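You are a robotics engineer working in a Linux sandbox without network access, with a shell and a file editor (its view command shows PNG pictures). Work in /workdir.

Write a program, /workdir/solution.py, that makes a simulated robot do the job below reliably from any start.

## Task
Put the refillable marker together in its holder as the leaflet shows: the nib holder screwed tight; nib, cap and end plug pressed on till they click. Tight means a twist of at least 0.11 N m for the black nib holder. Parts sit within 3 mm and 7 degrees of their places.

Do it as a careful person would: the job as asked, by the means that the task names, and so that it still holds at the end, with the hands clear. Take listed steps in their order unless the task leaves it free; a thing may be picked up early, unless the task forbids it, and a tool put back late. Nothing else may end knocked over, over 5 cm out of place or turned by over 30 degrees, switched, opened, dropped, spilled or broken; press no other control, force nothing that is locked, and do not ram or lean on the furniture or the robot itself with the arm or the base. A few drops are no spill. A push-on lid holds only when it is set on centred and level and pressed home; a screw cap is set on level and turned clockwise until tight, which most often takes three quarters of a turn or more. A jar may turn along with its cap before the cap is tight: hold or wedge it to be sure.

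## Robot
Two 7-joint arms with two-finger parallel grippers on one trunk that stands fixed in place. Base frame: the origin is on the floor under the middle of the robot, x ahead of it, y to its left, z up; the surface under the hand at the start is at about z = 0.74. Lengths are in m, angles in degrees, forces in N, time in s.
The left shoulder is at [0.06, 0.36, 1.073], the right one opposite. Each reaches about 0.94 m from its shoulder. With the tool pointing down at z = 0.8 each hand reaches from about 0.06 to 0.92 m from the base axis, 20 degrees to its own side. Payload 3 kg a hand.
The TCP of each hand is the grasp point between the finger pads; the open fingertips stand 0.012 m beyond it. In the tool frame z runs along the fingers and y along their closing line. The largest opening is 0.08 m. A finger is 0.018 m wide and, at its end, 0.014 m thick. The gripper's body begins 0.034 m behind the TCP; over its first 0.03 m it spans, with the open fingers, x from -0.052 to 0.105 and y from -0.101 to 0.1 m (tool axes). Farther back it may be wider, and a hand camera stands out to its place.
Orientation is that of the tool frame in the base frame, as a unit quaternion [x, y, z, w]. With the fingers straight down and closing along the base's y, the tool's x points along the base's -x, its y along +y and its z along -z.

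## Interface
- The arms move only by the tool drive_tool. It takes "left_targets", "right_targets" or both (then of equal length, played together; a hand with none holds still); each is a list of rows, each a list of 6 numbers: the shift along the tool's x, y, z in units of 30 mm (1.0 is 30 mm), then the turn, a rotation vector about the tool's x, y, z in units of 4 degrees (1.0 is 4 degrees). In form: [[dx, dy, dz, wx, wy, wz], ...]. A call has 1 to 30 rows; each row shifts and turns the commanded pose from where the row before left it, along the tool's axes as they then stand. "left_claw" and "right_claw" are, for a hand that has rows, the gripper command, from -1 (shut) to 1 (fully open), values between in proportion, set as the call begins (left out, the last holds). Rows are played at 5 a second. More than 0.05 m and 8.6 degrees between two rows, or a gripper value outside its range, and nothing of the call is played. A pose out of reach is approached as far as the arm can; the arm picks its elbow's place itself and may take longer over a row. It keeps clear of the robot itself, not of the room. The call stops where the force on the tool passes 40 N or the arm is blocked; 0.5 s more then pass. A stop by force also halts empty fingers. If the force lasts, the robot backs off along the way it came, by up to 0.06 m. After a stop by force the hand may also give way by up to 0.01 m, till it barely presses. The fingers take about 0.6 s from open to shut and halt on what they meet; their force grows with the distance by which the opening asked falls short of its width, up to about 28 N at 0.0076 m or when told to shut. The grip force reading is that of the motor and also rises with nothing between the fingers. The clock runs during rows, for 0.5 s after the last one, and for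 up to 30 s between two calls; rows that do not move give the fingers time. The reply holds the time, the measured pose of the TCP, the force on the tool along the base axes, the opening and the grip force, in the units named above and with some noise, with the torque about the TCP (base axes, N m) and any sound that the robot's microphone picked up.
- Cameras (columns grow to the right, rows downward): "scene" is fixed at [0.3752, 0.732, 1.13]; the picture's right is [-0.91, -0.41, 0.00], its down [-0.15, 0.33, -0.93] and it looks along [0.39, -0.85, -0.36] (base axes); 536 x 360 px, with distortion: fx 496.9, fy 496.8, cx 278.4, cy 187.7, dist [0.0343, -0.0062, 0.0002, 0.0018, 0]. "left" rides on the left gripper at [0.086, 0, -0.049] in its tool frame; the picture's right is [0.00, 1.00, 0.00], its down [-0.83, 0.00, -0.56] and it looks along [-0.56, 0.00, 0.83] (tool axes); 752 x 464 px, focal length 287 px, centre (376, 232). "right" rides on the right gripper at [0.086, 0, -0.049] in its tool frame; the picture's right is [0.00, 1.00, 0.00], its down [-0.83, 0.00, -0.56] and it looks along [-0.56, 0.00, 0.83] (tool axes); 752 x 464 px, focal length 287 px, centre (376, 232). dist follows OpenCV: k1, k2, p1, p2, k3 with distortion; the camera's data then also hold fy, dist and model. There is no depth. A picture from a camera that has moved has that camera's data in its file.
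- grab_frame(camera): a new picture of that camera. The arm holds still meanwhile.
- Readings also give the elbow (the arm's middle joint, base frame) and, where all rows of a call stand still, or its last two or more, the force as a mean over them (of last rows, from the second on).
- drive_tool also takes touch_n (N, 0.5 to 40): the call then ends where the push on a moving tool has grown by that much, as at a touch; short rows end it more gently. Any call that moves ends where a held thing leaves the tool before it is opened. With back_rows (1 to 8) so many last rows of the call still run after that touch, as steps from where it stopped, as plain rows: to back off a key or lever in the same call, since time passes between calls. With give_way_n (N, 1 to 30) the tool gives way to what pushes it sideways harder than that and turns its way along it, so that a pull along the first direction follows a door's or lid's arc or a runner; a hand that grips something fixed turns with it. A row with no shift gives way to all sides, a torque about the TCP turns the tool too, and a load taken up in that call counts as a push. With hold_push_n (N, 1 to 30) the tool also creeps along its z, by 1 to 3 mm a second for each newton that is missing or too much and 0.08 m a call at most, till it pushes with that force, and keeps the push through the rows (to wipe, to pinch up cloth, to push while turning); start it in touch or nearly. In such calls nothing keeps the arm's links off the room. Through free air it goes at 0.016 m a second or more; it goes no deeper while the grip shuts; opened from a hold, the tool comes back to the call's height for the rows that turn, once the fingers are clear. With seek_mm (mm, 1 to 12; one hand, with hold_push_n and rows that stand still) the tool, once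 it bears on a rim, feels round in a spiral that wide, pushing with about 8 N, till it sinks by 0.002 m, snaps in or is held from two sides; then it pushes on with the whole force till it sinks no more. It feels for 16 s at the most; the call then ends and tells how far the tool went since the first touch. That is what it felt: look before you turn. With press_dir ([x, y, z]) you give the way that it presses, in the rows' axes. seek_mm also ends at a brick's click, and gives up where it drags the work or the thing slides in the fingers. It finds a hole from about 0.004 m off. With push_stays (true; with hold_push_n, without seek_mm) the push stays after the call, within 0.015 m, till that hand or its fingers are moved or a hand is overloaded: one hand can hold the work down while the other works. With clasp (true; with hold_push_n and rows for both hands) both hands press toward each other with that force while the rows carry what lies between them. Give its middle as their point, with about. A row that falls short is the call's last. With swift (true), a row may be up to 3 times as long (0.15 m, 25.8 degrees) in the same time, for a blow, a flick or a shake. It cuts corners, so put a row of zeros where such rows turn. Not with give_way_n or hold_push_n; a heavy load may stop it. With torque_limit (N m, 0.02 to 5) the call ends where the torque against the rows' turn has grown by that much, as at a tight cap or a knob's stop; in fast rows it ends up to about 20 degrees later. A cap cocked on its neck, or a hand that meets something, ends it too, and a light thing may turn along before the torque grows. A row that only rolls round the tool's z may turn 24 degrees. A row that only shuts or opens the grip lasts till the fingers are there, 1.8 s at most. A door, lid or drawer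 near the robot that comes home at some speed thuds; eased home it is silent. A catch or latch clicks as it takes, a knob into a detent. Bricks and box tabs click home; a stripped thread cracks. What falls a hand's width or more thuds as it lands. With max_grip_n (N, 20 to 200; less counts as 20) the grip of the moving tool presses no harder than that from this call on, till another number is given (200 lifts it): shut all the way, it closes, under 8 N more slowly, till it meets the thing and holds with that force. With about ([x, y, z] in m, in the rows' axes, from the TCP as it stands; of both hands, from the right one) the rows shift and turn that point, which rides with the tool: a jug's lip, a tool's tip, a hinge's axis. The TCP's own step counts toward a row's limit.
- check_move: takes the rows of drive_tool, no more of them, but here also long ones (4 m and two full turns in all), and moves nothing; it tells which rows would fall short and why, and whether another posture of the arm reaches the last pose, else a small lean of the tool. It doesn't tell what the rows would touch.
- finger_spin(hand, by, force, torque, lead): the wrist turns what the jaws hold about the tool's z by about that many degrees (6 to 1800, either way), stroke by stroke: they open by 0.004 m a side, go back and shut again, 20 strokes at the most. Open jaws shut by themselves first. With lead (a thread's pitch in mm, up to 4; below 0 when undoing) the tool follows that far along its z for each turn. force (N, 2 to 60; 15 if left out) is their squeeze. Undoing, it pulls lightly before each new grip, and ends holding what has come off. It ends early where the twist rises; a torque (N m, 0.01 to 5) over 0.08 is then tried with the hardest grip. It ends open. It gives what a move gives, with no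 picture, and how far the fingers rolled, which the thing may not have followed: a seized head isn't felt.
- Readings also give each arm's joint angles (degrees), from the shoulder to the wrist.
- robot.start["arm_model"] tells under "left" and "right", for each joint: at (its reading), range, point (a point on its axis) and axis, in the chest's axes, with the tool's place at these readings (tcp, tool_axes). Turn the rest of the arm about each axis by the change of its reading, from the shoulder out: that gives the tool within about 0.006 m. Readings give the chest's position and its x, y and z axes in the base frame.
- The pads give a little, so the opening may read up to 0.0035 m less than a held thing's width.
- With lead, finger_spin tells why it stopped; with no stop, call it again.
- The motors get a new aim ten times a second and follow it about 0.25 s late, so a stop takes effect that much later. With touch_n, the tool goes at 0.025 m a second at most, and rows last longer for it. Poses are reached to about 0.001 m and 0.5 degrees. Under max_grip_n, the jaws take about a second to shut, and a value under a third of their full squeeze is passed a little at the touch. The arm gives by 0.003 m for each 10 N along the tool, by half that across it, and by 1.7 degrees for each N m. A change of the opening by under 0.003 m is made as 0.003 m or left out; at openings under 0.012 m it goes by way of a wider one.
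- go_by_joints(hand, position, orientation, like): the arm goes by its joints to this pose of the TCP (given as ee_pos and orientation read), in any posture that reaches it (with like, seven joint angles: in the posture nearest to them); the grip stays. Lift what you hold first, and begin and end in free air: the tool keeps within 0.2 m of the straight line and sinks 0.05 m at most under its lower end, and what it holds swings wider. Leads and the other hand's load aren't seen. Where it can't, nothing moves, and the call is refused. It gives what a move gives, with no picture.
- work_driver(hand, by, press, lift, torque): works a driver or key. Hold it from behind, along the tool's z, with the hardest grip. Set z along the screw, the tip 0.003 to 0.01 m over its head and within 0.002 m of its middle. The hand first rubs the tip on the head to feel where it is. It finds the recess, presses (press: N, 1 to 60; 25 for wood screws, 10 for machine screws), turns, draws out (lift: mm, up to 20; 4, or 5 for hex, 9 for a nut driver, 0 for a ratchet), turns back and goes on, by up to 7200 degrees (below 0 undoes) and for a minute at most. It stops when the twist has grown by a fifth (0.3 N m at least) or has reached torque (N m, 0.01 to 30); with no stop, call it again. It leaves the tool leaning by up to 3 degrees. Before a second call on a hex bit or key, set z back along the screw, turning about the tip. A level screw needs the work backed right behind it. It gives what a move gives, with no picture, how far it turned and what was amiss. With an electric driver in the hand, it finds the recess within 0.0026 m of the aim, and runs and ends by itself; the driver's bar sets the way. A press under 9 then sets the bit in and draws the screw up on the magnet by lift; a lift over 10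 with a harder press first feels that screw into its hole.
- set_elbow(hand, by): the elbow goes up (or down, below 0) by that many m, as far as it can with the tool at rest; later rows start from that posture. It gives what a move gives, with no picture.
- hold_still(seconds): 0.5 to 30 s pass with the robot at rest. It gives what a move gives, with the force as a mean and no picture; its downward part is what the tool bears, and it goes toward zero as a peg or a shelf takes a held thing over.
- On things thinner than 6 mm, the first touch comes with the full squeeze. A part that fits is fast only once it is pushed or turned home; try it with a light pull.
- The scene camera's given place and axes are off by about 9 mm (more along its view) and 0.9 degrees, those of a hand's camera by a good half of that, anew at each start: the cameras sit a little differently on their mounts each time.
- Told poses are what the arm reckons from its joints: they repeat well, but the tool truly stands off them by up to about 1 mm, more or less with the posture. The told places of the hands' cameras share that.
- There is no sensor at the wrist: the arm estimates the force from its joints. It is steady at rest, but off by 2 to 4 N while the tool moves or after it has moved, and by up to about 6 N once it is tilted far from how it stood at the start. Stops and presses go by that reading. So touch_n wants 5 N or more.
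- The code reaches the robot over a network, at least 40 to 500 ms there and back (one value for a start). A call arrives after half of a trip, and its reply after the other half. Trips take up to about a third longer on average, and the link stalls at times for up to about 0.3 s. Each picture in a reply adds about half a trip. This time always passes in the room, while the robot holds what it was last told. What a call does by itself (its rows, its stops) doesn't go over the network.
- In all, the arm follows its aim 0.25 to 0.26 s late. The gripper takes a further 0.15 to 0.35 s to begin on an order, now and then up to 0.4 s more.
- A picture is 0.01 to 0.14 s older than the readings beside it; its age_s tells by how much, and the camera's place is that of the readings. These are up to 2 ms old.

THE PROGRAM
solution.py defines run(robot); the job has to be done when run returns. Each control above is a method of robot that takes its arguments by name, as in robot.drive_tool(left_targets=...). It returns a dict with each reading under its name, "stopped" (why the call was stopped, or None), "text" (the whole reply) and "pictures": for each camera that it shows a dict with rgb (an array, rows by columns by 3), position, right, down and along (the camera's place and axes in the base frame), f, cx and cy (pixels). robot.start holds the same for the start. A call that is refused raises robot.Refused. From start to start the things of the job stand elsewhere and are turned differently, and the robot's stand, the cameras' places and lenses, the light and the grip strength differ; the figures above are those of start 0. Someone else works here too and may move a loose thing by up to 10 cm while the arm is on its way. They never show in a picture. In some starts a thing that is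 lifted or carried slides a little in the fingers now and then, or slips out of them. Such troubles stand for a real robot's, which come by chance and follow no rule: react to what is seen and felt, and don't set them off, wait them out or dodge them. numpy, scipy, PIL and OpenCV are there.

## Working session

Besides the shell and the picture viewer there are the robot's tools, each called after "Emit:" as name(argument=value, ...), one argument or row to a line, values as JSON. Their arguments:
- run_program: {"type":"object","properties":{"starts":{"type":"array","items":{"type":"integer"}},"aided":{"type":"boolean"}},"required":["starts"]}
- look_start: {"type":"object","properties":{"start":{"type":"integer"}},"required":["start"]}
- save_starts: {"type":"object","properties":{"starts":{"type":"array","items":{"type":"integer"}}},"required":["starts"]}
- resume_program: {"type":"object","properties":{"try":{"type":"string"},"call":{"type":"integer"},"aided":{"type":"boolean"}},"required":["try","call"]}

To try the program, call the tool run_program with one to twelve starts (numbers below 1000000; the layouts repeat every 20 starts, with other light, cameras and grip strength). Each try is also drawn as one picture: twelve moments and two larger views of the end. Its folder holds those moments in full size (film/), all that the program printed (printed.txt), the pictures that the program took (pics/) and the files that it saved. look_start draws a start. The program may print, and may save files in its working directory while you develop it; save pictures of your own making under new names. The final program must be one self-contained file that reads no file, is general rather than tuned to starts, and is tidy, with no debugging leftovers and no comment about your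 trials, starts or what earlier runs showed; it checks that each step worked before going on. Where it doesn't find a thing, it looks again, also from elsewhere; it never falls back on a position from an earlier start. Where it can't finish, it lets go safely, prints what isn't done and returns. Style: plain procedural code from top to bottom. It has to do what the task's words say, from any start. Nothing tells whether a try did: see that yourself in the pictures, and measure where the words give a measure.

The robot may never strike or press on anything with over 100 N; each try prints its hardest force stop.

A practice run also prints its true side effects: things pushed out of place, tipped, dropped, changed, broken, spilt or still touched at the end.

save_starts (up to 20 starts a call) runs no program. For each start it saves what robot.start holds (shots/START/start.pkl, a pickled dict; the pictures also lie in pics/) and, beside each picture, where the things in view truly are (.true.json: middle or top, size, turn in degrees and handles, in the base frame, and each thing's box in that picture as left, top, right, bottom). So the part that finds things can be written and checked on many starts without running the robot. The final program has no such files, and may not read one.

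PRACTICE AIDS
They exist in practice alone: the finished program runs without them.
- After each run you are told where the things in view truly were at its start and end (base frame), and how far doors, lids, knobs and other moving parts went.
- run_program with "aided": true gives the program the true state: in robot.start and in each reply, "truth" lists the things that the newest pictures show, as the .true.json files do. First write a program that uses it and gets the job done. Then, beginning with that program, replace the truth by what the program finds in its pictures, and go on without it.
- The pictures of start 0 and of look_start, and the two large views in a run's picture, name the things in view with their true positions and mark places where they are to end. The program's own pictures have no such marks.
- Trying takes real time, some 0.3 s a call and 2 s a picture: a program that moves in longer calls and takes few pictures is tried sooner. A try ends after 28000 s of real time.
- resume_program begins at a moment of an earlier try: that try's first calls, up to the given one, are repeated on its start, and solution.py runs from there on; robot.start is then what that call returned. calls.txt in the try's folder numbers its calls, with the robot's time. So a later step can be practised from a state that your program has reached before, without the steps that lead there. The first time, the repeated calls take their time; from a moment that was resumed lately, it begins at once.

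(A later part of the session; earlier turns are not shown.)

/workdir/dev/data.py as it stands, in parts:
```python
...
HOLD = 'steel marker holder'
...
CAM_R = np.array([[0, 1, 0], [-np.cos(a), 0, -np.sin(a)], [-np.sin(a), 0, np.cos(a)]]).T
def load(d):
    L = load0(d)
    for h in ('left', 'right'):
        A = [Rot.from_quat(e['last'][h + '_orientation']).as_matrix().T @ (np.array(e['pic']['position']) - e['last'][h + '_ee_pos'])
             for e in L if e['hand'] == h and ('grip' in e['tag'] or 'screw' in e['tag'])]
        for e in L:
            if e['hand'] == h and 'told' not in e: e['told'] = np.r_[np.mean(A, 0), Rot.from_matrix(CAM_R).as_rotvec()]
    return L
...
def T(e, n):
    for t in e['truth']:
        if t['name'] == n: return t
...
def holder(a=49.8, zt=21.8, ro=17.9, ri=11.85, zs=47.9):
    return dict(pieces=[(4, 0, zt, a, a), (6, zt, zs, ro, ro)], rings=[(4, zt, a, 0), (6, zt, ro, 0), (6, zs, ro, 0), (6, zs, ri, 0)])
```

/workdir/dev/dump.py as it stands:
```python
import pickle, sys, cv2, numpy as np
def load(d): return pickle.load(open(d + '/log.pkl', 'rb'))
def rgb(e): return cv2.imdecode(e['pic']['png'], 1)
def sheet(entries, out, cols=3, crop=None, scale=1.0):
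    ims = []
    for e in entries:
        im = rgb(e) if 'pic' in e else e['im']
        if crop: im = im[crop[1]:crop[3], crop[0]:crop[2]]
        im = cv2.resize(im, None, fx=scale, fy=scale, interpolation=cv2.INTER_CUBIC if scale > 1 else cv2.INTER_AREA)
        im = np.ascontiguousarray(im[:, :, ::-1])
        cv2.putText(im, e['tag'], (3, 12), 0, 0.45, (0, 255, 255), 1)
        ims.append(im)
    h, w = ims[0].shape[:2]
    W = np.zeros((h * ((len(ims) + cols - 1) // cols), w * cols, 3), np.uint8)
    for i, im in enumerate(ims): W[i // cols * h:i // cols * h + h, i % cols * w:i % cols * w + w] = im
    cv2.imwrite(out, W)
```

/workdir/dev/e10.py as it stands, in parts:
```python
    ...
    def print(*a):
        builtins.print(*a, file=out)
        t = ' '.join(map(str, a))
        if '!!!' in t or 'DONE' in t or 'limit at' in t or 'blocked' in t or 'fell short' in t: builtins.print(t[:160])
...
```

View /workdir/m1.png

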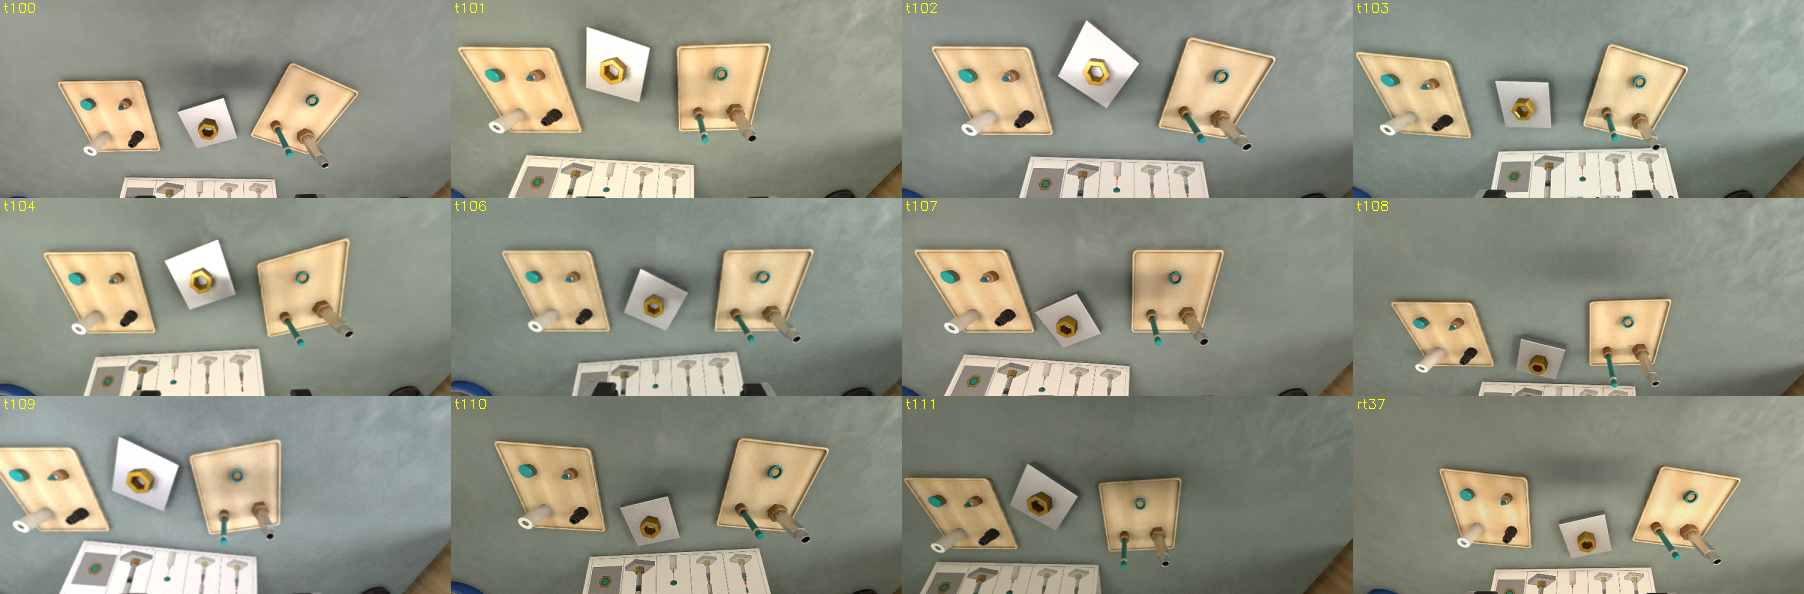

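```bash
mkdir -p /workdir/src && cd /workdir && cat > src/a_head.py <<'EOF'
"""Puts the refillable marker together in its holder.

The left hand sets the barrel, the cartridge and the collar; the right hand screws on the nib
holder and presses on the nib, the cap and the end plug. Everything is found with the hand
cameras: colours give the rough place, and a fit of the thing's outline to the picture's edges
gives the exact one.
"""
from types import SimpleNamespace

import cv2
import numpy as np
from scipy.optimize import least_squares
from scipy.spatial.transform import Rotation

# ---------------------------------------------------------------------------------------------
# The things. Shapes are in mm, about an upright axis, from the foot; 0 sides means round.
#   pieces: solids (sides, from z, to z, radius there, radius here)
#   rings:  edges (sides, z, radius, which half shows: 1 the far one, -1 the near one, 0 all)
#   marks:  colours (kind, z, radius)
#   socket: solids that hide the part's foot on its tray
# The rest is in m and N.
#   rest, home: height of the foot over the table, on the tray and in the marker
#   grip, width: where over the foot it is held, and how thick it is there
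#   push: the force that seats it
#   tips, shoulder: the opening at which the fingertips bear on it, and how far over its foot

HOLDER = dict(
    name='holder', rest=0.0, symmetry=180,
    pieces=[(4, 0, 20.9, 49.8, 49.8), (6, 20.9, 47, 17.9, 17.9)],
    rings=[(4, 20.7, 49.85, 0), (6, 21.2, 17.9, 0), (6, 46.8, 17.9, 0), (6, 47.2, 11.8, 0)],
    marks=[('brass', 47, 15), ('brass', 47, 16), ('grey', 21, 42)])
BARREL = dict(
    name='barrel', hand='left', symmetry=60,
    rest=0.005, home=0.022, grip=0.081, width=0.020, push=8, tips=0.0, shoulder=0.105,
    pieces=[(6, 0, 85, 10.05, 10.05), (0, 85, 105, 8.1, 8.1)],
    rings=[(6, 0.1, 9.9, 0), (6, 85.5, 9.8, 0), (0, 105.3, 7.9, 1), (0, 104.8, 6.05, 1), (0, 105.3, 6.1, -1)],
    marks=[('dark', 105, 2), ('brown', 10, 15), ('wood', 0, 28)], socket=[(6, 0, 20, 15, 15)])
CARTRIDGE = dict(
    name='cartridge', hand='left',
    rest=0.005, home=0.034, grip=0.110, width=0.011, push=28, tips=0.0, shoulder=0.108,
    pieces=[(0, 0, 108, 5.38, 5.38)],
    rings=[(0, 0.5, 5.2, 0), (0, 11.1, 5.4, 0), (0, 17.1, 5.3, 0), (0, 90.5, 5.7, 0), (0, 96.6, 5.45, 0),
           (0, 107.8, 5.1, 1)],
    marks=[('teal', 30, 2), ('teal', 65, 2), ('teal', 107, 2), ('wood', 0, 22)], socket=[(0, 0, 20, 10, 10)])
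COLLAR = dict(
    name='collar', hand='left',
    rest=0.010, home=0.107, grip=0.010, width=0.023, push=16, tips=0.018, shoulder=0.008,
    pieces=[(0, 0, 8, 11.7, 11.7)],
    rings=[(0, 0.45, 11.7, 0), (0, 8.1, 11.6, 1), (0, 7.65, 8.4, -1)],
    marks=[('teal', 8, 10), ('teal', 6, 10.5), ('wood', 5, 2), ('wood', -5, 22)], socket=[])
NIB_HOLDER = dict(
    name='nib holder', hand='right', thread=0.006, pitch=0.002,
    rest=0.005, home=0.115, grip=0.031, width=0.018,
    pieces=[(0, 0, 16, 11.7, 11.7), (0, 16, 36, 9, 9), (0, 36, 42, 7.05, 7.05)],
    rings=[(0, 0.2, 11.7, 0), (0, 16, 11.4, 1), (0, 35.9, 8.8, 1), (0, 41.9, 6.9, 1)],
    marks=[('dark', 4, 8), ('dark', 22, 6), ('dark', 41, 4), ('light', 0, 24)], socket=[])
NIB = dict(
    name='nib', hand='right', clicks=True,
    rest=0.007, home=0.143, grip=0.027, width=0.011, push=30, tips=0.008, shoulder=0.022,
    pieces=[(0, 0, 14, 3.47, 3.47), (0, 14, 22, 5.74, 5.74), (0, 22, 28, 3.5, 3.5), (0, 28, 34, 3.65, 1.35)],
    rings=[(0, 0.45, 3.4, 0), (0, 13.9, 5.75, 0), (0, 22.2, 5.6, 1), (0, 22.1, 3.55, 0)],
    marks=[('teal', 28, 1), ('brown', 7, 8), ('wood', 0, 20)], socket=[(0, -2, 14, 9, 9)])
CAP = dict(
    name='cap', hand='right', clicks=True,
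    rest=0.005, home=0.131, grip=0.045, width=0.024, push=30, tips=0.0, shoulder=0.060,
    pieces=[(0, 0, 60, 12.1, 12.1)],
    rings=[(0, 0.35, 12.2, 0), (0, 60.1, 11.9, 0), (0, 59.7, 5.1, -1), (0, 59.3, 5, 1)],
    marks=[('grey', 8, 7), ('grey', 60, 9), ('wood', 0, 22), ('wood', 0, 30)], socket=[])
PLUG = dict(
    name='end plug', hand='right', clicks=True,
    rest=0.007, home=0.186, grip=0.019, width=0.022, push=30, tips=0.0, shoulder=0.014,
    pieces=[(0, 0, 6, 4.8, 4.8), (0, 6, 14, 10.9, 10.9)],
    rings=[(0, 5.9, 10.9, 0), (0, 14, 10.35, 1)],
    marks=[('teal', 14, 2), ('teal', 14, 8), ('wood', 0, 24)], socket=[(0, -2, 6, 9, 9)])
PARTS = [BARREL, CARTRIDGE, COLLAR, NIB_HOLDER, NIB, CAP, PLUG]

# Edges of a finger's dark pad, in mm and tool axes, with y counted from the pad's face.
PAD_EDGES = [((8.3, 1.6, 9.8), (8.3, 8.1, 9.8)), ((9.7, 9.2, -6.1), (9.7, 9.2, 5.9)),
             ((-7.4, 7.4, -7), (7.6, 7.4, -7)), ((-6.8, 1, -6.7), (-6.8, 7, -6.7)),
             ((-8.4, 0.3, -6.6), (-8.4, 0.3, -1.6))]

TABLE = 0.74
SHOULDER = {'left': np.array([0.06, 0.36, 1.073]), 'right': np.array([0.06, -0.36, 1.073])}
DOWN = np.diag([-1.0, 1.0, -1.0])
UP = np.array([0.0, 0.0, 1.0])


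class NotDone(Exception):
    """A step could not be finished."""


# ---------------------------------------------------------------------------------------------
# Geometry. A frame is (axes, origin). A pose is (x, y, z, tilt about x, tilt about y, yaw).

def turn(rotvec):
    return Rotation.from_rotvec(rotvec).as_matrix()


def frame_of(pose):
    return turn([pose[3], pose[4], 0]) @ turn([0, 0, pose[5]]), np.array(pose[:3])


def lattice(half, step):
    """The points of a grid that reaches `half` to each side of zero."""
    axes = [np.arange(-h, h + step / 2, step) for h in half]
    return np.stack(np.meshgrid(*axes), -1).reshape(-1, len(half))


def corners(sides):
    return 2 * np.pi * (np.arange(sides) + 0.5 * (sides == 4)) / sides


def circle(angles, radius, z):
    return np.c_[radius * np.cos(angles), radius * np.sin(angles), np.full(len(angles), z)]


def height(thing):
    return max(piece[2] for piece in thing['pieces']) / 1000


def hidden(pieces, points, eye):
    """Tells which points lie behind or in one of the solids, seen from the eye."""
    out = np.zeros(len(points), bool)
    for sides, z0, z1, r0, r1 in pieces:
        n = sides or 24
        shrink = 1.0 if sides else np.cos(np.pi / n)
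        slope = (r1 - r0) / (z1 - z0) * shrink
        normals = np.vstack([circle(corners(n) + np.pi / n, 1, -slope), UP, -UP])
        limits = np.r_[np.full(n, r0 * shrink - slope * z0 - 0.3), z1 - 0.8, -z0 - 0.5]
        rate = (eye - points) @ normals.T
        along = (limits - points @ normals.T) / np.where(np.abs(rate) < 1e-9, 1e-9, rate)
        out |= np.where(rate < 0, along, 0).max(1) < np.where(rate < 0, 1, along).min(1).clip(None, 1)
    return out


def outline(shape, eye, gap):
    """Points on the shape's visible edges, `gap` apart, and the edges' directions there."""
    lines = list(shape.get('lines', []))
    points, tangents = [], []
    for sides, z, radius, half in shape['rings']:
        if sides:
            ends = circle(corners(sides), radius / np.cos(np.pi / sides), z)
            lines += [(0.92 * a + 0.08 * b, 0.08 * a + 0.92 * b) for a, b in zip(ends, np.roll(ends, 1, 0))]
        else:
            angles = corners(max(12, int(2 * np.pi * radius / gap)))
            angles = angles[half * (circle(angles, 1, 0) @ eye) <= 0]
            points.append(circle(angles, radius, z))
            tangents.append(circle(angles + np.pi / 2, 1, 0))
    for sides, z0, z1, r0, r1 in shape['pieces']:
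        level = r0 + (r1 - r0) / (z1 - z0) * (eye[2] - z0)
        if sides:
            facing = circle(corners(sides) + np.pi / sides, 1, 0) @ eye > level
            angles, widen = corners(sides)[facing != np.roll(facing, 1)], 1 / np.cos(np.pi / sides)
        elif abs(level) < np.hypot(*eye[:2]):
            angles = np.arctan2(eye[1], eye[0]) + np.array([-1, 1]) * np.arccos(level / np.hypot(*eye[:2]))
            widen = 1
        else:
            continue
        lines += zip(circle(angles, r0 * widen, z0), circle(angles, r1 * widen, z1))
    for a, b in lines:
        length = np.linalg.norm(b - a)
        count = max(1, int(length / gap))
        points.append(a + np.outer((np.arange(count) + 0.5) / count, b - a))
        tangents.append(np.tile((b - a) / length, (count, 1)))
    points, tangents = np.vstack(points), np.vstack(tangents)
    seen = ~hidden(shape['pieces'], points, eye)
    return points[seen], tangents[seen]


def stack_shape(parts):
    """The shape of the parts as they sit in the marker, from the table's level."""
    return dict(
        pieces=[(s, z0 + 1000 * p['home'], z1 + 1000 * p['home'], r0, r1)
                for p in parts for s, z0, z1, r0, r1 in p['pieces']],
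        rings=[(s, z + 1000 * p['home'], r, half) for p in parts for s, z, r, half in p['rings']])


def pad_shape(opening):
    face = np.array([0, 500 * opening, 0])
    return dict(pieces=[], rings=[], lines=[((face + a) * side, (face + b) * side)
                                            for side in ([1, 1, 1], [1, -1, 1]) for a, b in PAD_EDGES])


EOF
cat > src/b_see.py <<'EOF'
# ---------------------------------------------------------------------------------------------
# Pictures. A mount is the camera's place and rotation vector in the tool's frame.

def make_view(picture, told_mount, mount, opening):
    """A picture made ready for measuring, with the tool's frame at that moment."""
    axes = np.array([picture['right'], picture['down'], picture['along']]).T @ turn(told_mount[3:]).T
    rgb = cv2.GaussianBlur(picture['rgb'].astype(np.float32), (0, 0), 0.7)
    red = np.log((rgb[..., 0] + 5) / (rgb[..., 1] + 5))
    yellow = np.log((rgb[..., 1] + 5) / (rgb[..., 2] + 5))
    bright = rgb.mean(2)
    warm = red + yellow + 0.12 * ramp(rgb[..., 0], 235, 250)
    colours = dict(
        teal=ramp(red, -0.15, -0.35),
        brass=ramp(yellow, 0.45, 0.8) * ramp(red, 0.0, 0.1),
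        brown=ramp(red, 0.18, 0.27) * ramp(yellow, 0.3, 0.4),
        wood=ramp(warm, 0.2, 0.35) * ramp(bright, 50, 70),
        grey=ramp(red + yellow, 0.45, 0.25) * ramp(red, -0.25, -0.12) * ramp(bright, 60, 85),
        dark=ramp(bright, 80, 50) * ramp(red, -0.35, -0.15),
        light=ramp(bright, 55, 80))
    return SimpleNamespace(
        image=16 * np.sqrt(rgb + 8), colours=colours, opening=opening, mount=mount,
        tool=(axes, np.array(picture['position']) - axes @ told_mount[:3]),
        f=picture['f'], centre=np.array([picture['cx'], picture['cy']]))


def ramp(values, zero, one):
    return np.clip((values - zero) / (one - zero), 0, 1)


def camera(view, mount=None):
    mount = view.mount if mount is None else mount
    axes, origin = view.tool
    return axes @ turn(mount[3:]), origin + axes @ mount[:3]


def project(view, points, mount=None):
    axes, eye = camera(view, mount)
    ahead = (points - eye) @ axes
    return view.f * ahead[..., :2] / np.maximum(ahead[..., 2:], 1e-3) + view.centre


def sample(image, pixels):
    """The image's values at pixels of any array shape."""
    flat = pixels.reshape(-1, 2).astype(np.float32)
    padded = np.vstack([flat, np.zeros((-len(flat) % 1024, 2), np.float32)]).reshape(-1, 1024, 2)
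    values = cv2.remap(image, padded, None, cv2.INTER_LINEAR, borderMode=cv2.BORDER_REPLICATE)
    return values.reshape(-1, *image.shape[2:])[:len(flat)].reshape(*pixels.shape[:-1], *image.shape[2:])


def in_picture(view, pixels):
    return np.all((pixels > 3) & (pixels < np.array(view.image.shape[1::-1]) - 4), axis=-1)


def contour(view, shape, frame, screens=(), mount=None, gap=1.5):
    """The shape's visible edge points (m, its own axes), their pixels and the normals there.

    `screens` lists (pieces, frame) of whatever may stand in the way.
    """
    axes, origin = frame
    eye = camera(view, mount)[1]
    points, tangents = outline(shape, 1000 * (eye - origin) @ axes, gap)
    places = points / 1000 @ axes.T + origin
    pixels = project(view, places, mount)
    steps = project(view, places + 1e-4 * tangents @ axes.T, mount) - pixels
    normals = steps[:, ::-1] * [1, -1] / np.maximum(np.linalg.norm(steps, axis=1, keepdims=True), 1e-9)
    seen = in_picture(view, pixels)
    for pieces, (their_axes, their_origin) in screens:
        seen &= ~hidden(pieces, 1000 * (places - their_origin) @ their_axes, 1000 * (eye - their_origin) @ their_axes)
    return points[seen] / 1000, pixels[seen], normals[seen]


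def nearest_edges(view, pixels, normals, reach):
    """For each pixel the best edge along its normal, and how clear that edge is (0 to 1)."""
    offsets = np.arange(-reach - 1, reach + 1.01, 0.5)
    line = pixels[:, None] + offsets[:, None] * normals[:, None]
    sideways = (normals[:, ::-1] * [1, -1])[:, None]
    profile = sum(sample(view.image, line + k * sideways) for k in (-1, 0, 1)) / 3
    slope = np.linalg.norm(profile[:, 2:] - profile[:, :-2], axis=2)
    before, here, after, offsets = slope[:, :-2], slope[:, 1:-1], slope[:, 2:], offsets[2:-2]
    merit = here * np.exp(-(offsets / reach) ** 2) * (here >= before) * (here > after)
    best = np.arange(len(pixels)), merit.argmax(1)
    offset = offsets[best[1]] + 0.25 * (before - after)[best] / np.minimum((before - 2 * here + after)[best], -1e-6)
    found = merit[best] > 0
    return pixels + (offset * found)[:, None] * normals, ramp(here[best], 2, 10) * found


def search(view, shape, pose, shifts, screens=()):
    """Tries the shifts of the pose; gives the pose that lies best on edges, and its score."""
    axes, origin = frame_of(pose)
    points, _, normals = contour(view, shape, (axes, origin), screens, gap=2.5)
    if len(points) < 8:
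        return np.array(pose), 0.0
    pixels = project(view, points @ axes.T + origin + shifts[:, None])
    slope = np.linalg.norm(sample(view.image, pixels + normals) - sample(view.image, pixels - normals), axis=-1)
    score = (np.minimum(slope / 28, 1) * in_picture(view, pixels)).mean(1)
    return np.r_[origin + shifts[score.argmax()], pose[3:]], score.max()


def refine(views, shape, pose, freedom, screens=(), prior=None, told_mount=None):
    """Fits the pose to the edges, each number within about its freedom of the prior.

    With `told_mount` the camera's mount is fitted too, by the finger pads as well.
    Gives the pose, the mount and the share of the outline that lies on a clear edge.
    """
    x = np.r_[pose, views[0].mount]
    expected = np.r_[pose if prior is None else prior, x[6:] if told_mount is None else told_mount]
    spread = np.r_[freedom, np.repeat([0, 0] if told_mount is None else [0.006, 0.01], 3)]
    free = np.flatnonzero(spread)
    matches = []

    def misfit(x):
        moving = frame_of(x[:6])
        return np.concatenate([
            ((project(view, points @ (fixed or moving)[0].T + (fixed or moving)[1], x[6:]) - edges) * normals).sum(1)
            for view, fixed, points, normals, edges, _ in matches])

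    for reach in (3, 2, 2, 1.5, 1.5):
        matches.clear()
        for view in views:
            traces = [(None, contour(view, shape, frame_of(x[:6]), screens, x[6:]))]
            if told_mount is not None:
                traces.append((view.tool, contour(view, pad_shape(view.opening), view.tool, (), x[6:], 0.75)))
            matches += [(view, fixed, points, normals, *nearest_edges(view, pixels, normals, reach))
                        for fixed, (points, pixels, normals) in traces if len(points) >= 8]
        if not matches:
            return x[:6], x[6:], 0.0
        clarity = np.concatenate([match[5] for match in matches])
        for _ in range(3):
            error = misfit(x)
            change = np.array([misfit(x + 1e-5 * np.eye(12)[k]) - error for k in free]).T * spread[free] / 1e-5
            weighted = change.T * clarity / (1 + (error / (0.4 * reach)) ** 2) ** 2 / 2.25
            x[free] -= spread[free] * np.linalg.solve(weighted @ change + np.eye(len(free)),
                                                      weighted @ error + (x - expected)[free] / spread[free])
    return x[:6], x[6:], float(np.mean(clarity * (np.abs(misfit(x)) < 0.8)))


def colour_score(view, thing, places):
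    """How well the thing's colours show if its foot is at each of the places (0 to 1)."""
    score = np.ones(len(places))
    for kind, z, radius in thing['marks']:
        pixels = project(view, places[:, None] + circle(corners(12), radius, z) / 1000)
        score *= (sample(view.colours[kind], pixels) * in_picture(view, pixels)).mean(1)
    return score ** (1 / len(thing['marks']))


def locate(view, thing, middle, half, screens=()):
    """The pose of the thing, standing upright within `half` of `middle`, or None."""
    places = middle + lattice((*half, 0), 0.0025)
    colours = colour_score(view, thing, places)
    best, best_merit = None, 0.28
    for _ in range(5):
        if colours.max() < 0.4:
            break
        place = places[colours.argmax()]
        colours[np.linalg.norm(places - place, axis=1) < 0.009] = 0
        around = [*screens, (thing.get('socket', []), (np.eye(3), place))]
        pose = max((search(view, thing, np.r_[place, 0, 0, np.radians(yaw)], lattice((0.005, 0.005, 0), 0.001), around)
                    for yaw in range(0, thing.get('symmetry', 1), 5)), key=lambda result: result[1])[0]
        tilt = 0 if thing is HOLDER else 0.01
        pose, _, fit = refine([view], thing, pose, [0.003, 0.003, 0, tilt, tilt, 0.05], around)
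        merit = fit * colour_score(view, thing, pose[None, :3])[0]
        view.merits = getattr(view, 'merits', []) + [(round(fit, 2), round(merit / max(fit, 1e-6), 2), pose[:2].round(3))]  # DEBUG
        if merit > best_merit:
            best, best_merit = pose, merit
    return best


def mount_by_pads(views, mount):
    """The rough mount at which the dark finger pads lie where the pictures show them."""
    mount = np.array(mount)
    for half, step in (((0.012, 0.012, 0.022), 0.001), ((0.001, 0.001, 0.001), 0.00025)):
        shifts = lattice(half, step) @ turn(mount[3:]).T
        score = 0
        for view in views:
            axes, origin = view.tool
            points, pixels, normals = contour(view, pad_shape(view.opening), view.tool, (), mount, 2.5)
            middles = [0.009, 0, -0.008] + np.outer(np.sign(points[:, 1]), [0, view.opening / 2 + 0.0045, 0])
            outward = np.sign(((pixels - project(view, middles @ axes.T + origin, mount)) * normals).sum(1))
            normals = normals * outward[:, None] * (1 + 1000 * step)
            pixels = project(view, (points - shifts[:, None]) @ axes.T + origin, mount)
            grey = view.image.mean(2)
            score += np.clip((sample(grey, pixels + normals) - sample(grey, pixels - normals)) / 30, -1, 1).mean(1)
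        mount[:3] += shifts[score.argmax()]
    return mount


def fit_mount(views, poses, told_mount, screens):
    """The mount and the holder's pose that agree with all the views, and how well they do.

    `poses` holds the holder's pose as each view alone gave it.
    """
    spread = np.array([0.05, 0.05, 0.004, 1e-6, 1e-6, 0.3, 0.006, 0.006, 0.006, 0.01, 0.01, 0.01])
    start = np.r_[poses[-1], told_mount]
    traces = []
    for view, pose in zip(views, poses):
        pose = np.r_[pose[:5], pose[5] + np.pi * np.round((start[5] - pose[5]) / np.pi)]
        traces.append((view, None, *contour(view, HOLDER, frame_of(pose), gap=6)[:2]))
        traces.append((view, view.tool, *contour(view, pad_shape(view.opening), view.tool)[:2]))

    def misfit(steps):
        x = start + steps * spread
        errors = [steps]
        for view, fixed, points, pixels in traces:
            axes, origin = fixed or frame_of(x[:6])
            errors.append((project(view, points @ axes.T + origin, x[6:]) - pixels).ravel() / 3)
        return np.concatenate(errors)

    x = start + least_squares(misfit, np.zeros(12)).x * spread
    for view in views:
        view.mount = x[6:]
    return refine(views, HOLDER, np.r_[x[:3], 0, 0, x[5]], [0.05, 0.05, 0.004, 0, 0, 0.3], screens, None, told_mount)


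EOF
cat > dev/off.py <<'EOF'
import sys, glob, time, pickle, json; sys.path.insert(0, '/workdir/dev')
import data
from data import load, rgb, T, grid, HOLD, CAM_R
for f in sorted(glob.glob('/workdir/src/[a-d]_*.py')): exec(compile(open(f).read(), f, 'exec'))
TN = dict(zip([p['name'] for p in PARTS] + ['holder'], ['marker barrel', 'teal ink cartridge', 'teal collar', 'black nib holder', 'felt nib', 'white marker cap', 'teal end plug', HOLD]))
def V(e, mount=None):
    p = dict(e['pic']); p['rgb'] = rgb(e)
    v = make_view(p, e['told'], e['told'].copy() if mount is None else mount, e['last'][e['hand'] + '_opening']); v.rgb = p['rgb']; return v
def tpose(e, thing):
    t = T(e, TN[thing['name']])
    return None if t is None else np.r_[t['centre'][:2], t['foot_top_z'][0], 0, 0, np.radians(t['yaw'])]
def ent(L, tag): return [e for e in L if e['tag'] == tag][0]
def draw(view, items, scale=3, crop=None, gamma=0.8):
    im = cv2.resize((255 * (view.rgb / 255.) ** gamma).astype(np.uint8), None, fx=scale, fy=scale, interpolation=cv2.INTER_CUBIC); allp = []
    for shape, fr, *scr in items:
        P, uv, n = contour(view, shape, frame_of(fr) if len(fr) == 6 else fr, *scr); allp.append(uv)
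        for u in uv: cv2.circle(im, tuple(int(round(v)) for v in (u + 0.5) * scale - 0.5), 1, (255, 0, 0), -1)
    if crop:
        u = np.vstack(allp); c = ((u.min(0) + u.max(0)) / 2 * scale).astype(int) if len(u) else np.array([376, 232]) * scale
        im = cv2.copyMakeBorder(im, crop[1], crop[1], crop[0], crop[0], 0)
        im = im[c[1] + crop[1] // 2:c[1] + crop[1] // 2 + crop[1], c[0] + crop[0] // 2:c[0] + crop[0] // 2 + crop[0]]
    return im
EOF
cat > dev/t2.py <<'EOF'
from off import *
M = pickle.load(open('dev/mounts.pkl', 'rb'))
St = {}
for d in sorted(glob.glob('runs/011_*')):
    L = load(d)
    for e in L:
        if e['tag'] != 'survey': continue
        m, hp = M[d, e['hand']]; v = V(e, m)
        for th in [HOLDER] + PARTS:
            if th is not HOLDER and th['hand'] != e['hand']: continue
            v.merits = []; t0 = time.time()
            p = locate(v, th, np.array([0.68, 0.03, hp[2] + 0.0009 + th['rest']]), (0.2, 0.45)); t = tpose(e, th)
            good = [k for k in v.merits if np.linalg.norm(k[2] - t[:2]) < 0.003]; bad = [k for k in v.merits if np.linalg.norm(k[2] - t[:2]) >= 0.003]
            St.setdefault(th['name'], []).append([*(max(good, key=lambda k: k[0] * k[1])[:2] if good else (0, 0)), max([k[0] * k[1] for k in bad] + [0]), time.time() - t0])
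            if p is None or np.linalg.norm(p[:2] - t[:2]) > 0.003: print(d[-4:], e['hand'], th['name'], t[:2], v.merits)
for k, a in St.items(): a = np.array(a); print(k, 'fit', a[:, 0].min(), np.median(a[:, 0]), 'col', a[:, 1].min(), np.median(a[:, 1]), 'true merit min %.2f false max %.2f' % ((a[:, 0] * a[:, 1]).min(), a[:, 2].max()), 't %.1f' % a[:, 3].mean())
EOF
python dev/t2.py | sed 's/np.float64//g; s/array//g'
```

```text
t101 right cap [ 0.68 -0.21] [(0.21, (0.87), ([0.69, 0.2 ])), (0.01, (0.93), ([0.6 , 0.15])), (0.05, (0.95), ([0.6 , 0.15])), (0.04, (0.9), ([0.63, 0.16])), (0.06, (0.9), ([0.62, 0.17]))]
t102 right nib [ 0.6  -0.08] [(0.57, (0.45), ([ 0.6 , -0.09]))]
t102 right cap [ 0.68 -0.16] [(0.04, (0.93), ([0.63, 0.23])), (0.05, (0.91), ([0.61, 0.23])), (0.07, (0.85), ([0.59, 0.23])), (0.05, (0.94), ([0.6 , 0.23])), (0.02, (0.84), ([0.61, 0.25]))]
t103 right cap [ 0.68 -0.24] [(0.14, (0.91), ([0.64, 0.24])), (0.01, (0.95), ([0.61, 0.18])), (0.21, (0.89), ([0.65, 0.24])), (0.05, (0.95), ([0.61, 0.19])), (0.15, (0.94), ([0.65, 0.25]))]
t107 right cap [ 0.68 -0.21] [(0.19, (0.92), ([0.7 , 0.21])), (0.03, (0.91), ([0.63, 0.17])), (0.13, (0.92), ([0.65, 0.26])), (0.05, (0.95), ([0.61, 0.16])), (0.06, (0.94), ([0.61, 0.15]))]
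t110 right cap [ 0.67 -0.16] [(0.35, (0.89), ([ 0.69, -0.16])), (0.23, (0.9), ([0.88, 0.21])), (0.15, (0.89), ([0.88, 0.31])), (0.17, (0.89), ([0.87, 0.21])), (0.1, (0.9), ([0.89, 0.2 ]))]
rt37 right nib holder [ 0.73 -0.03] [(0.67, (0.88), ([ 0.73, -0.03])), (0.66, (0.87), ([ 0.73, -0.03])), (0.67, (0.88), ([ 0.73, -0.03])), (0.29, (0.7), ([ 0.72, -0.03])), (0.34, (0.38), ([0.74, 0.14]))]
rt37 right cap [ 0.72 -0.1 ] [(0.14, (0.79), ([0.88, 0.16])), (0.26, (0.8), ([ 0.74, -0.1 ])), (0.15, (0.82), ([0.88, 0.14])), (0.2, (0.79), ([0.87, 0.14])), (0.19, (0.83), ([ 0.75, -0.1 ]))]
holder fit 0.68 0.885 col 0.71 0.81 true merit min 0.48 false max 0.52 t 0.9
barrel fit 0.47 0.715 col 0.63 0.89 true merit min 0.30 false max 0.62 t 0.2
cartridge fit 0.51 0.86 col 0.93 0.98 true merit min 0.47 false max 0.66 t 0.2
collar fit 0.52 0.835 col 0.85 0.965 true merit min 0.44 false max 0.23 t 0.2
nib holder fit 0.0 0.635 col 0.0 0.915 true merit min 0.00 false max 0.76 t 0.3
nib fit 0.0 0.74 col 0.0 0.74 true merit min 0.00 false max 0.26 t 0.2
cap fit 0.0 0.34 col 0.0 0.415 true merit min 0.00 false max 0.50 t 0.3
end plug fit 0.0 0.86 col 0.0 1.0 true merit min 0.00 false max 0.92 t 0.2
```

```bash
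cd /workdir; ls; ls src dev; cat src/a_head.py
```

```text
all_left.png
all_right.png
all_scene.png
dev
leaf.png
m1.png
m2.png
pics
runs
shots
solution.py
src
start0
dev:
base.py
cal1.py
cal2.py
cal3.py
cal4.py
col.py
data.py
dump.py
e1.py
e10.py
e11.py
e2.py
e3.py
e4.py
e5.py
e6.py
e7.py
e8.py
e9.py
fing.py
fing2.py
fing3.py
lib10.py
mont.py
mounts.pkl
off.py
p1.py
p2.py
p3.py
p4.py
p5.py
p6.py
parts.py
shape.py
t1.py
t2.py
trace.py
vis.py

src:
a_head.py
b_see.py
"""Puts the refillable marker together in its holder.

The left hand sets the barrel, the cartridge and the collar; the right hand screws on the nib
holder and presses on the nib, the cap and the end plug. Everything is found with the hand
cameras: colours give the rough place, and a fit of the thing's outline to the picture's edges
gives the exact one.
"""
from types import SimpleNamespace

import cv2
import numpy as np
from scipy.optimize import least_squares
from scipy.spatial.transform import Rotation

# ---------------------------------------------------------------------------------------------
# The things. Shapes are in mm, about an upright axis, from the foot; 0 sides means round.
#   pieces: solids (sides, from z, to z, radius there, radius here)
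#   rings:  edges (sides, z, radius, which half shows: 1 the far one, -1 the near one, 0 all)
#   marks:  colours (kind, z, radius)
#   socket: solids that hide the part's foot on its tray
# The rest is in m and N.
#   rest, home: height of the foot over the table, on the tray and in the marker
#   grip, width: where over the foot it is held, and how thick it is there
#   push: the force that seats it
#   tips, shoulder: the opening at which the fingertips bear on it, and how far over its foot

HOLDER = dict(
    name='holder', rest=0.0, symmetry=180,
    pieces=[(4, 0, 20.9, 49.8, 49.8), (6, 20.9, 47, 17.9, 17.9)],
    rings=[(4, 20.7, 49.85, 0), (6, 21.2, 17.9, 0), (6, 46.8, 17.9, 0), (6, 47.2, 11.8, 0)],
    marks=[('brass', 47, 15), ('brass', 47, 16), ('grey', 21, 42)])
BARREL = dict(
    name='barrel', hand='left', symmetry=60,
    rest=0.005, home=0.022, grip=0.081, width=0.020, push=8, tips=0.0, shoulder=0.105,
    pieces=[(6, 0, 85, 10.05, 10.05), (0, 85, 105, 8.1, 8.1)],
    rings=[(6, 0.1, 9.9, 0), (6, 85.5, 9.8, 0), (0, 105.3, 7.9, 1), (0, 104.8, 6.05, 1), (0, 105.3, 6.1, -1)],
    marks=[('dark', 105, 2), ('brown', 10, 15), ('wood', 0, 28)], socket=[(6, 0, 20, 15, 15)])
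CARTRIDGE = dict(
    name='cartridge', hand='left',
    rest=0.005, home=0.034, grip=0.110, width=0.011, push=28, tips=0.0, shoulder=0.108,
    pieces=[(0, 0, 108, 5.38, 5.38)],
    rings=[(0, 0.5, 5.2, 0), (0, 11.1, 5.4, 0), (0, 17.1, 5.3, 0), (0, 90.5, 5.7, 0), (0, 96.6, 5.45, 0),
           (0, 107.8, 5.1, 1)],
    marks=[('teal', 30, 2), ('teal', 65, 2), ('teal', 107, 2), ('wood', 0, 22)], socket=[(0, 0, 20, 10, 10)])
COLLAR = dict(
    name='collar', hand='left',
    rest=0.010, home=0.107, grip=0.010, width=0.023, push=16, tips=0.018, shoulder=0.008,
    pieces=[(0, 0, 8, 11.7, 11.7)],
    rings=[(0, 0.45, 11.7, 0), (0, 8.1, 11.6, 1), (0, 7.65, 8.4, -1)],
    marks=[('teal', 8, 10), ('teal', 6, 10.5), ('wood', 5, 2), ('wood', -5, 22)], socket=[])
NIB_HOLDER = dict(
    name='nib holder', hand='right', thread=0.006, pitch=0.002,
    rest=0.005, home=0.115, grip=0.031, width=0.018,
    pieces=[(0, 0, 16, 11.7, 11.7), (0, 16, 36, 9, 9), (0, 36, 42, 7.05, 7.05)],
    rings=[(0, 0.2, 11.7, 0), (0, 16, 11.4, 1), (0, 35.9, 8.8, 1), (0, 41.9, 6.9, 1)],
    marks=[('dark', 4, 8), ('dark', 22, 6), ('dark', 41, 4), ('light', 0, 24)], socket=[])
NIB = dict(
    name='nib', hand='right', clicks=True,
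    rest=0.007, home=0.143, grip=0.027, width=0.011, push=30, tips=0.008, shoulder=0.022,
    pieces=[(0, 0, 14, 3.47, 3.47), (0, 14, 22, 5.74, 5.74), (0, 22, 28, 3.5, 3.5), (0, 28, 34, 3.65, 1.35)],
    rings=[(0, 0.45, 3.4, 0), (0, 13.9, 5.75, 0), (0, 22.2, 5.6, 1), (0, 22.1, 3.55, 0)],
    marks=[('teal', 28, 1), ('brown', 7, 8), ('wood', 0, 20)], socket=[(0, -2, 14, 9, 9)])
CAP = dict(
    name='cap', hand='right', clicks=True,
    rest=0.005, home=0.131, grip=0.045, width=0.024, push=30, tips=0.0, shoulder=0.060,
    pieces=[(0, 0, 60, 12.1, 12.1)],
    rings=[(0, 0.35, 12.2, 0), (0, 60.1, 11.9, 0), (0, 59.7, 5.1, -1), (0, 59.3, 5, 1)],
    marks=[('grey', 8, 7), ('grey', 60, 9), ('wood', 0, 22), ('wood', 0, 30)], socket=[])
PLUG = dict(
    name='end plug', hand='right', clicks=True,
    rest=0.007, home=0.186, grip=0.019, width=0.022, push=30, tips=0.0, shoulder=0.014,
    pieces=[(0, 0, 6, 4.8, 4.8), (0, 6, 14, 10.9, 10.9)],
    rings=[(0, 5.9, 10.9, 0), (0, 14, 10.35, 1)],
    marks=[('teal', 14, 2), ('teal', 14, 8), ('wood', 0, 24)], socket=[(0, -2, 6, 9, 9)])
PARTS = [BARREL, CARTRIDGE, COLLAR, NIB_HOLDER, NIB, CAP, PLUG]

# Edges of a finger's dark pad, in mm and tool axes, with y counted from the pad's face.
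PAD_EDGES = [((8.3, 1.6, 9.8), (8.3, 8.1, 9.8)), ((9.7, 9.2, -6.1), (9.7, 9.2, 5.9)),
             ((-7.4, 7.4, -7), (7.6, 7.4, -7)), ((-6.8, 1, -6.7), (-6.8, 7, -6.7)),
             ((-8.4, 0.3, -6.6), (-8.4, 0.3, -1.6))]

TABLE = 0.74
SHOULDER = {'left': np.array([0.06, 0.36, 1.073]), 'right': np.array([0.06, -0.36, 1.073])}
DOWN = np.diag([-1.0, 1.0, -1.0])
UP = np.array([0.0, 0.0, 1.0])


class NotDone(Exception):
    """A step could not be finished."""


# ---------------------------------------------------------------------------------------------
# Geometry. A frame is (axes, origin). A pose is (x, y, z, tilt about x, tilt about y, yaw).

def turn(rotvec):
    return Rotation.from_rotvec(rotvec).as_matrix()


def frame_of(pose):
    return turn([pose[3], pose[4], 0]) @ turn([0, 0, pose[5]]), np.array(pose[:3])


def lattice(half, step):
    """The points of a grid that reaches `half` to each side of zero."""
    axes = [np.arange(-h, h + step / 2, step) for h in half]
    return np.stack(np.meshgrid(*axes), -1).reshape(-1, len(half))


def corners(sides):
    return 2 * np.pi * (np.arange(sides) + 0.5 * (sides == 4)) / sides


def circle(angles, radius, z):
    return np.c_[radius * np.cos(angles), radius * np.sin(angles), np.full(len(angles), z)]


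def height(thing):
    return max(piece[2] for piece in thing['pieces']) / 1000


def hidden(pieces, points, eye):
    """Tells which points lie behind or in one of the solids, seen from the eye."""
    out = np.zeros(len(points), bool)
    for sides, z0, z1, r0, r1 in pieces:
        n = sides or 24
        shrink = 1.0 if sides else np.cos(np.pi / n)
        slope = (r1 - r0) / (z1 - z0) * shrink
        normals = np.vstack([circle(corners(n) + np.pi / n, 1, -slope), UP, -UP])
        limits = np.r_[np.full(n, r0 * shrink - slope * z0 - 0.3), z1 - 0.8, -z0 - 0.5]
        rate = (eye - points) @ normals.T
        along = (limits - points @ normals.T) / np.where(np.abs(rate) < 1e-9, 1e-9, rate)
        out |= np.where(rate < 0, along, 0).max(1) < np.where(rate < 0, 1, along).min(1).clip(None, 1)
    return out


def outline(shape, eye, gap):
    """Points on the shape's visible edges, `gap` apart, and the edges' directions there."""
    lines = list(shape.get('lines', []))
    points, tangents = [], []
    for sides, z, radius, half in shape['rings']:
        if sides:
            ends = circle(corners(sides), radius / np.cos(np.pi / sides), z)
            lines += [(0.92 * a + 0.08 * b, 0.08 * a + 0.92 * b) for a, b in zip(ends, np.roll(ends, 1, 0))]
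        else:
            angles = corners(max(12, int(2 * np.pi * radius / gap)))
            angles = angles[half * (circle(angles, 1, 0) @ eye) <= 0]
            points.append(circle(angles, radius, z))
            tangents.append(circle(angles + np.pi / 2, 1, 0))
    for sides, z0, z1, r0, r1 in shape['pieces']:
        level = r0 + (r1 - r0) / (z1 - z0) * (eye[2] - z0)
        if sides:
            facing = circle(corners(sides) + np.pi / sides, 1, 0) @ eye > level
            angles, widen = corners(sides)[facing != np.roll(facing, 1)], 1 / np.cos(np.pi / sides)
        elif abs(level) < np.hypot(*eye[:2]):
            angles = np.arctan2(eye[1], eye[0]) + np.array([-1, 1]) * np.arccos(level / np.hypot(*eye[:2]))
            widen = 1
        else:
            continue
        lines += zip(circle(angles, r0 * widen, z0), circle(angles, r1 * widen, z1))
    for a, b in lines:
        length = np.linalg.norm(b - a)
        count = max(1, int(length / gap))
        points.append(a + np.outer((np.arange(count) + 0.5) / count, b - a))
        tangents.append(np.tile((b - a) / length, (count, 1)))
    points, tangents = np.vstack(points), np.vstack(tangents)
    seen = ~hidden(shape['pieces'], points, eye)
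    return points[seen], tangents[seen]


def stack_shape(parts):
    """The shape of the parts as they sit in the marker, from the table's level."""
    return dict(
        pieces=[(s, z0 + 1000 * p['home'], z1 + 1000 * p['home'], r0, r1)
                for p in parts for s, z0, z1, r0, r1 in p['pieces']],
        rings=[(s, z + 1000 * p['home'], r, half) for p in parts for s, z, r, half in p['rings']])


def pad_shape(opening):
    face = np.array([0, 500 * opening, 0])
    return dict(pieces=[], rings=[], lines=[((face + a) * side, (face + b) * side)
                                            for side in ([1, 1, 1], [1, -1, 1]) for a, b in PAD_EDGES])
```

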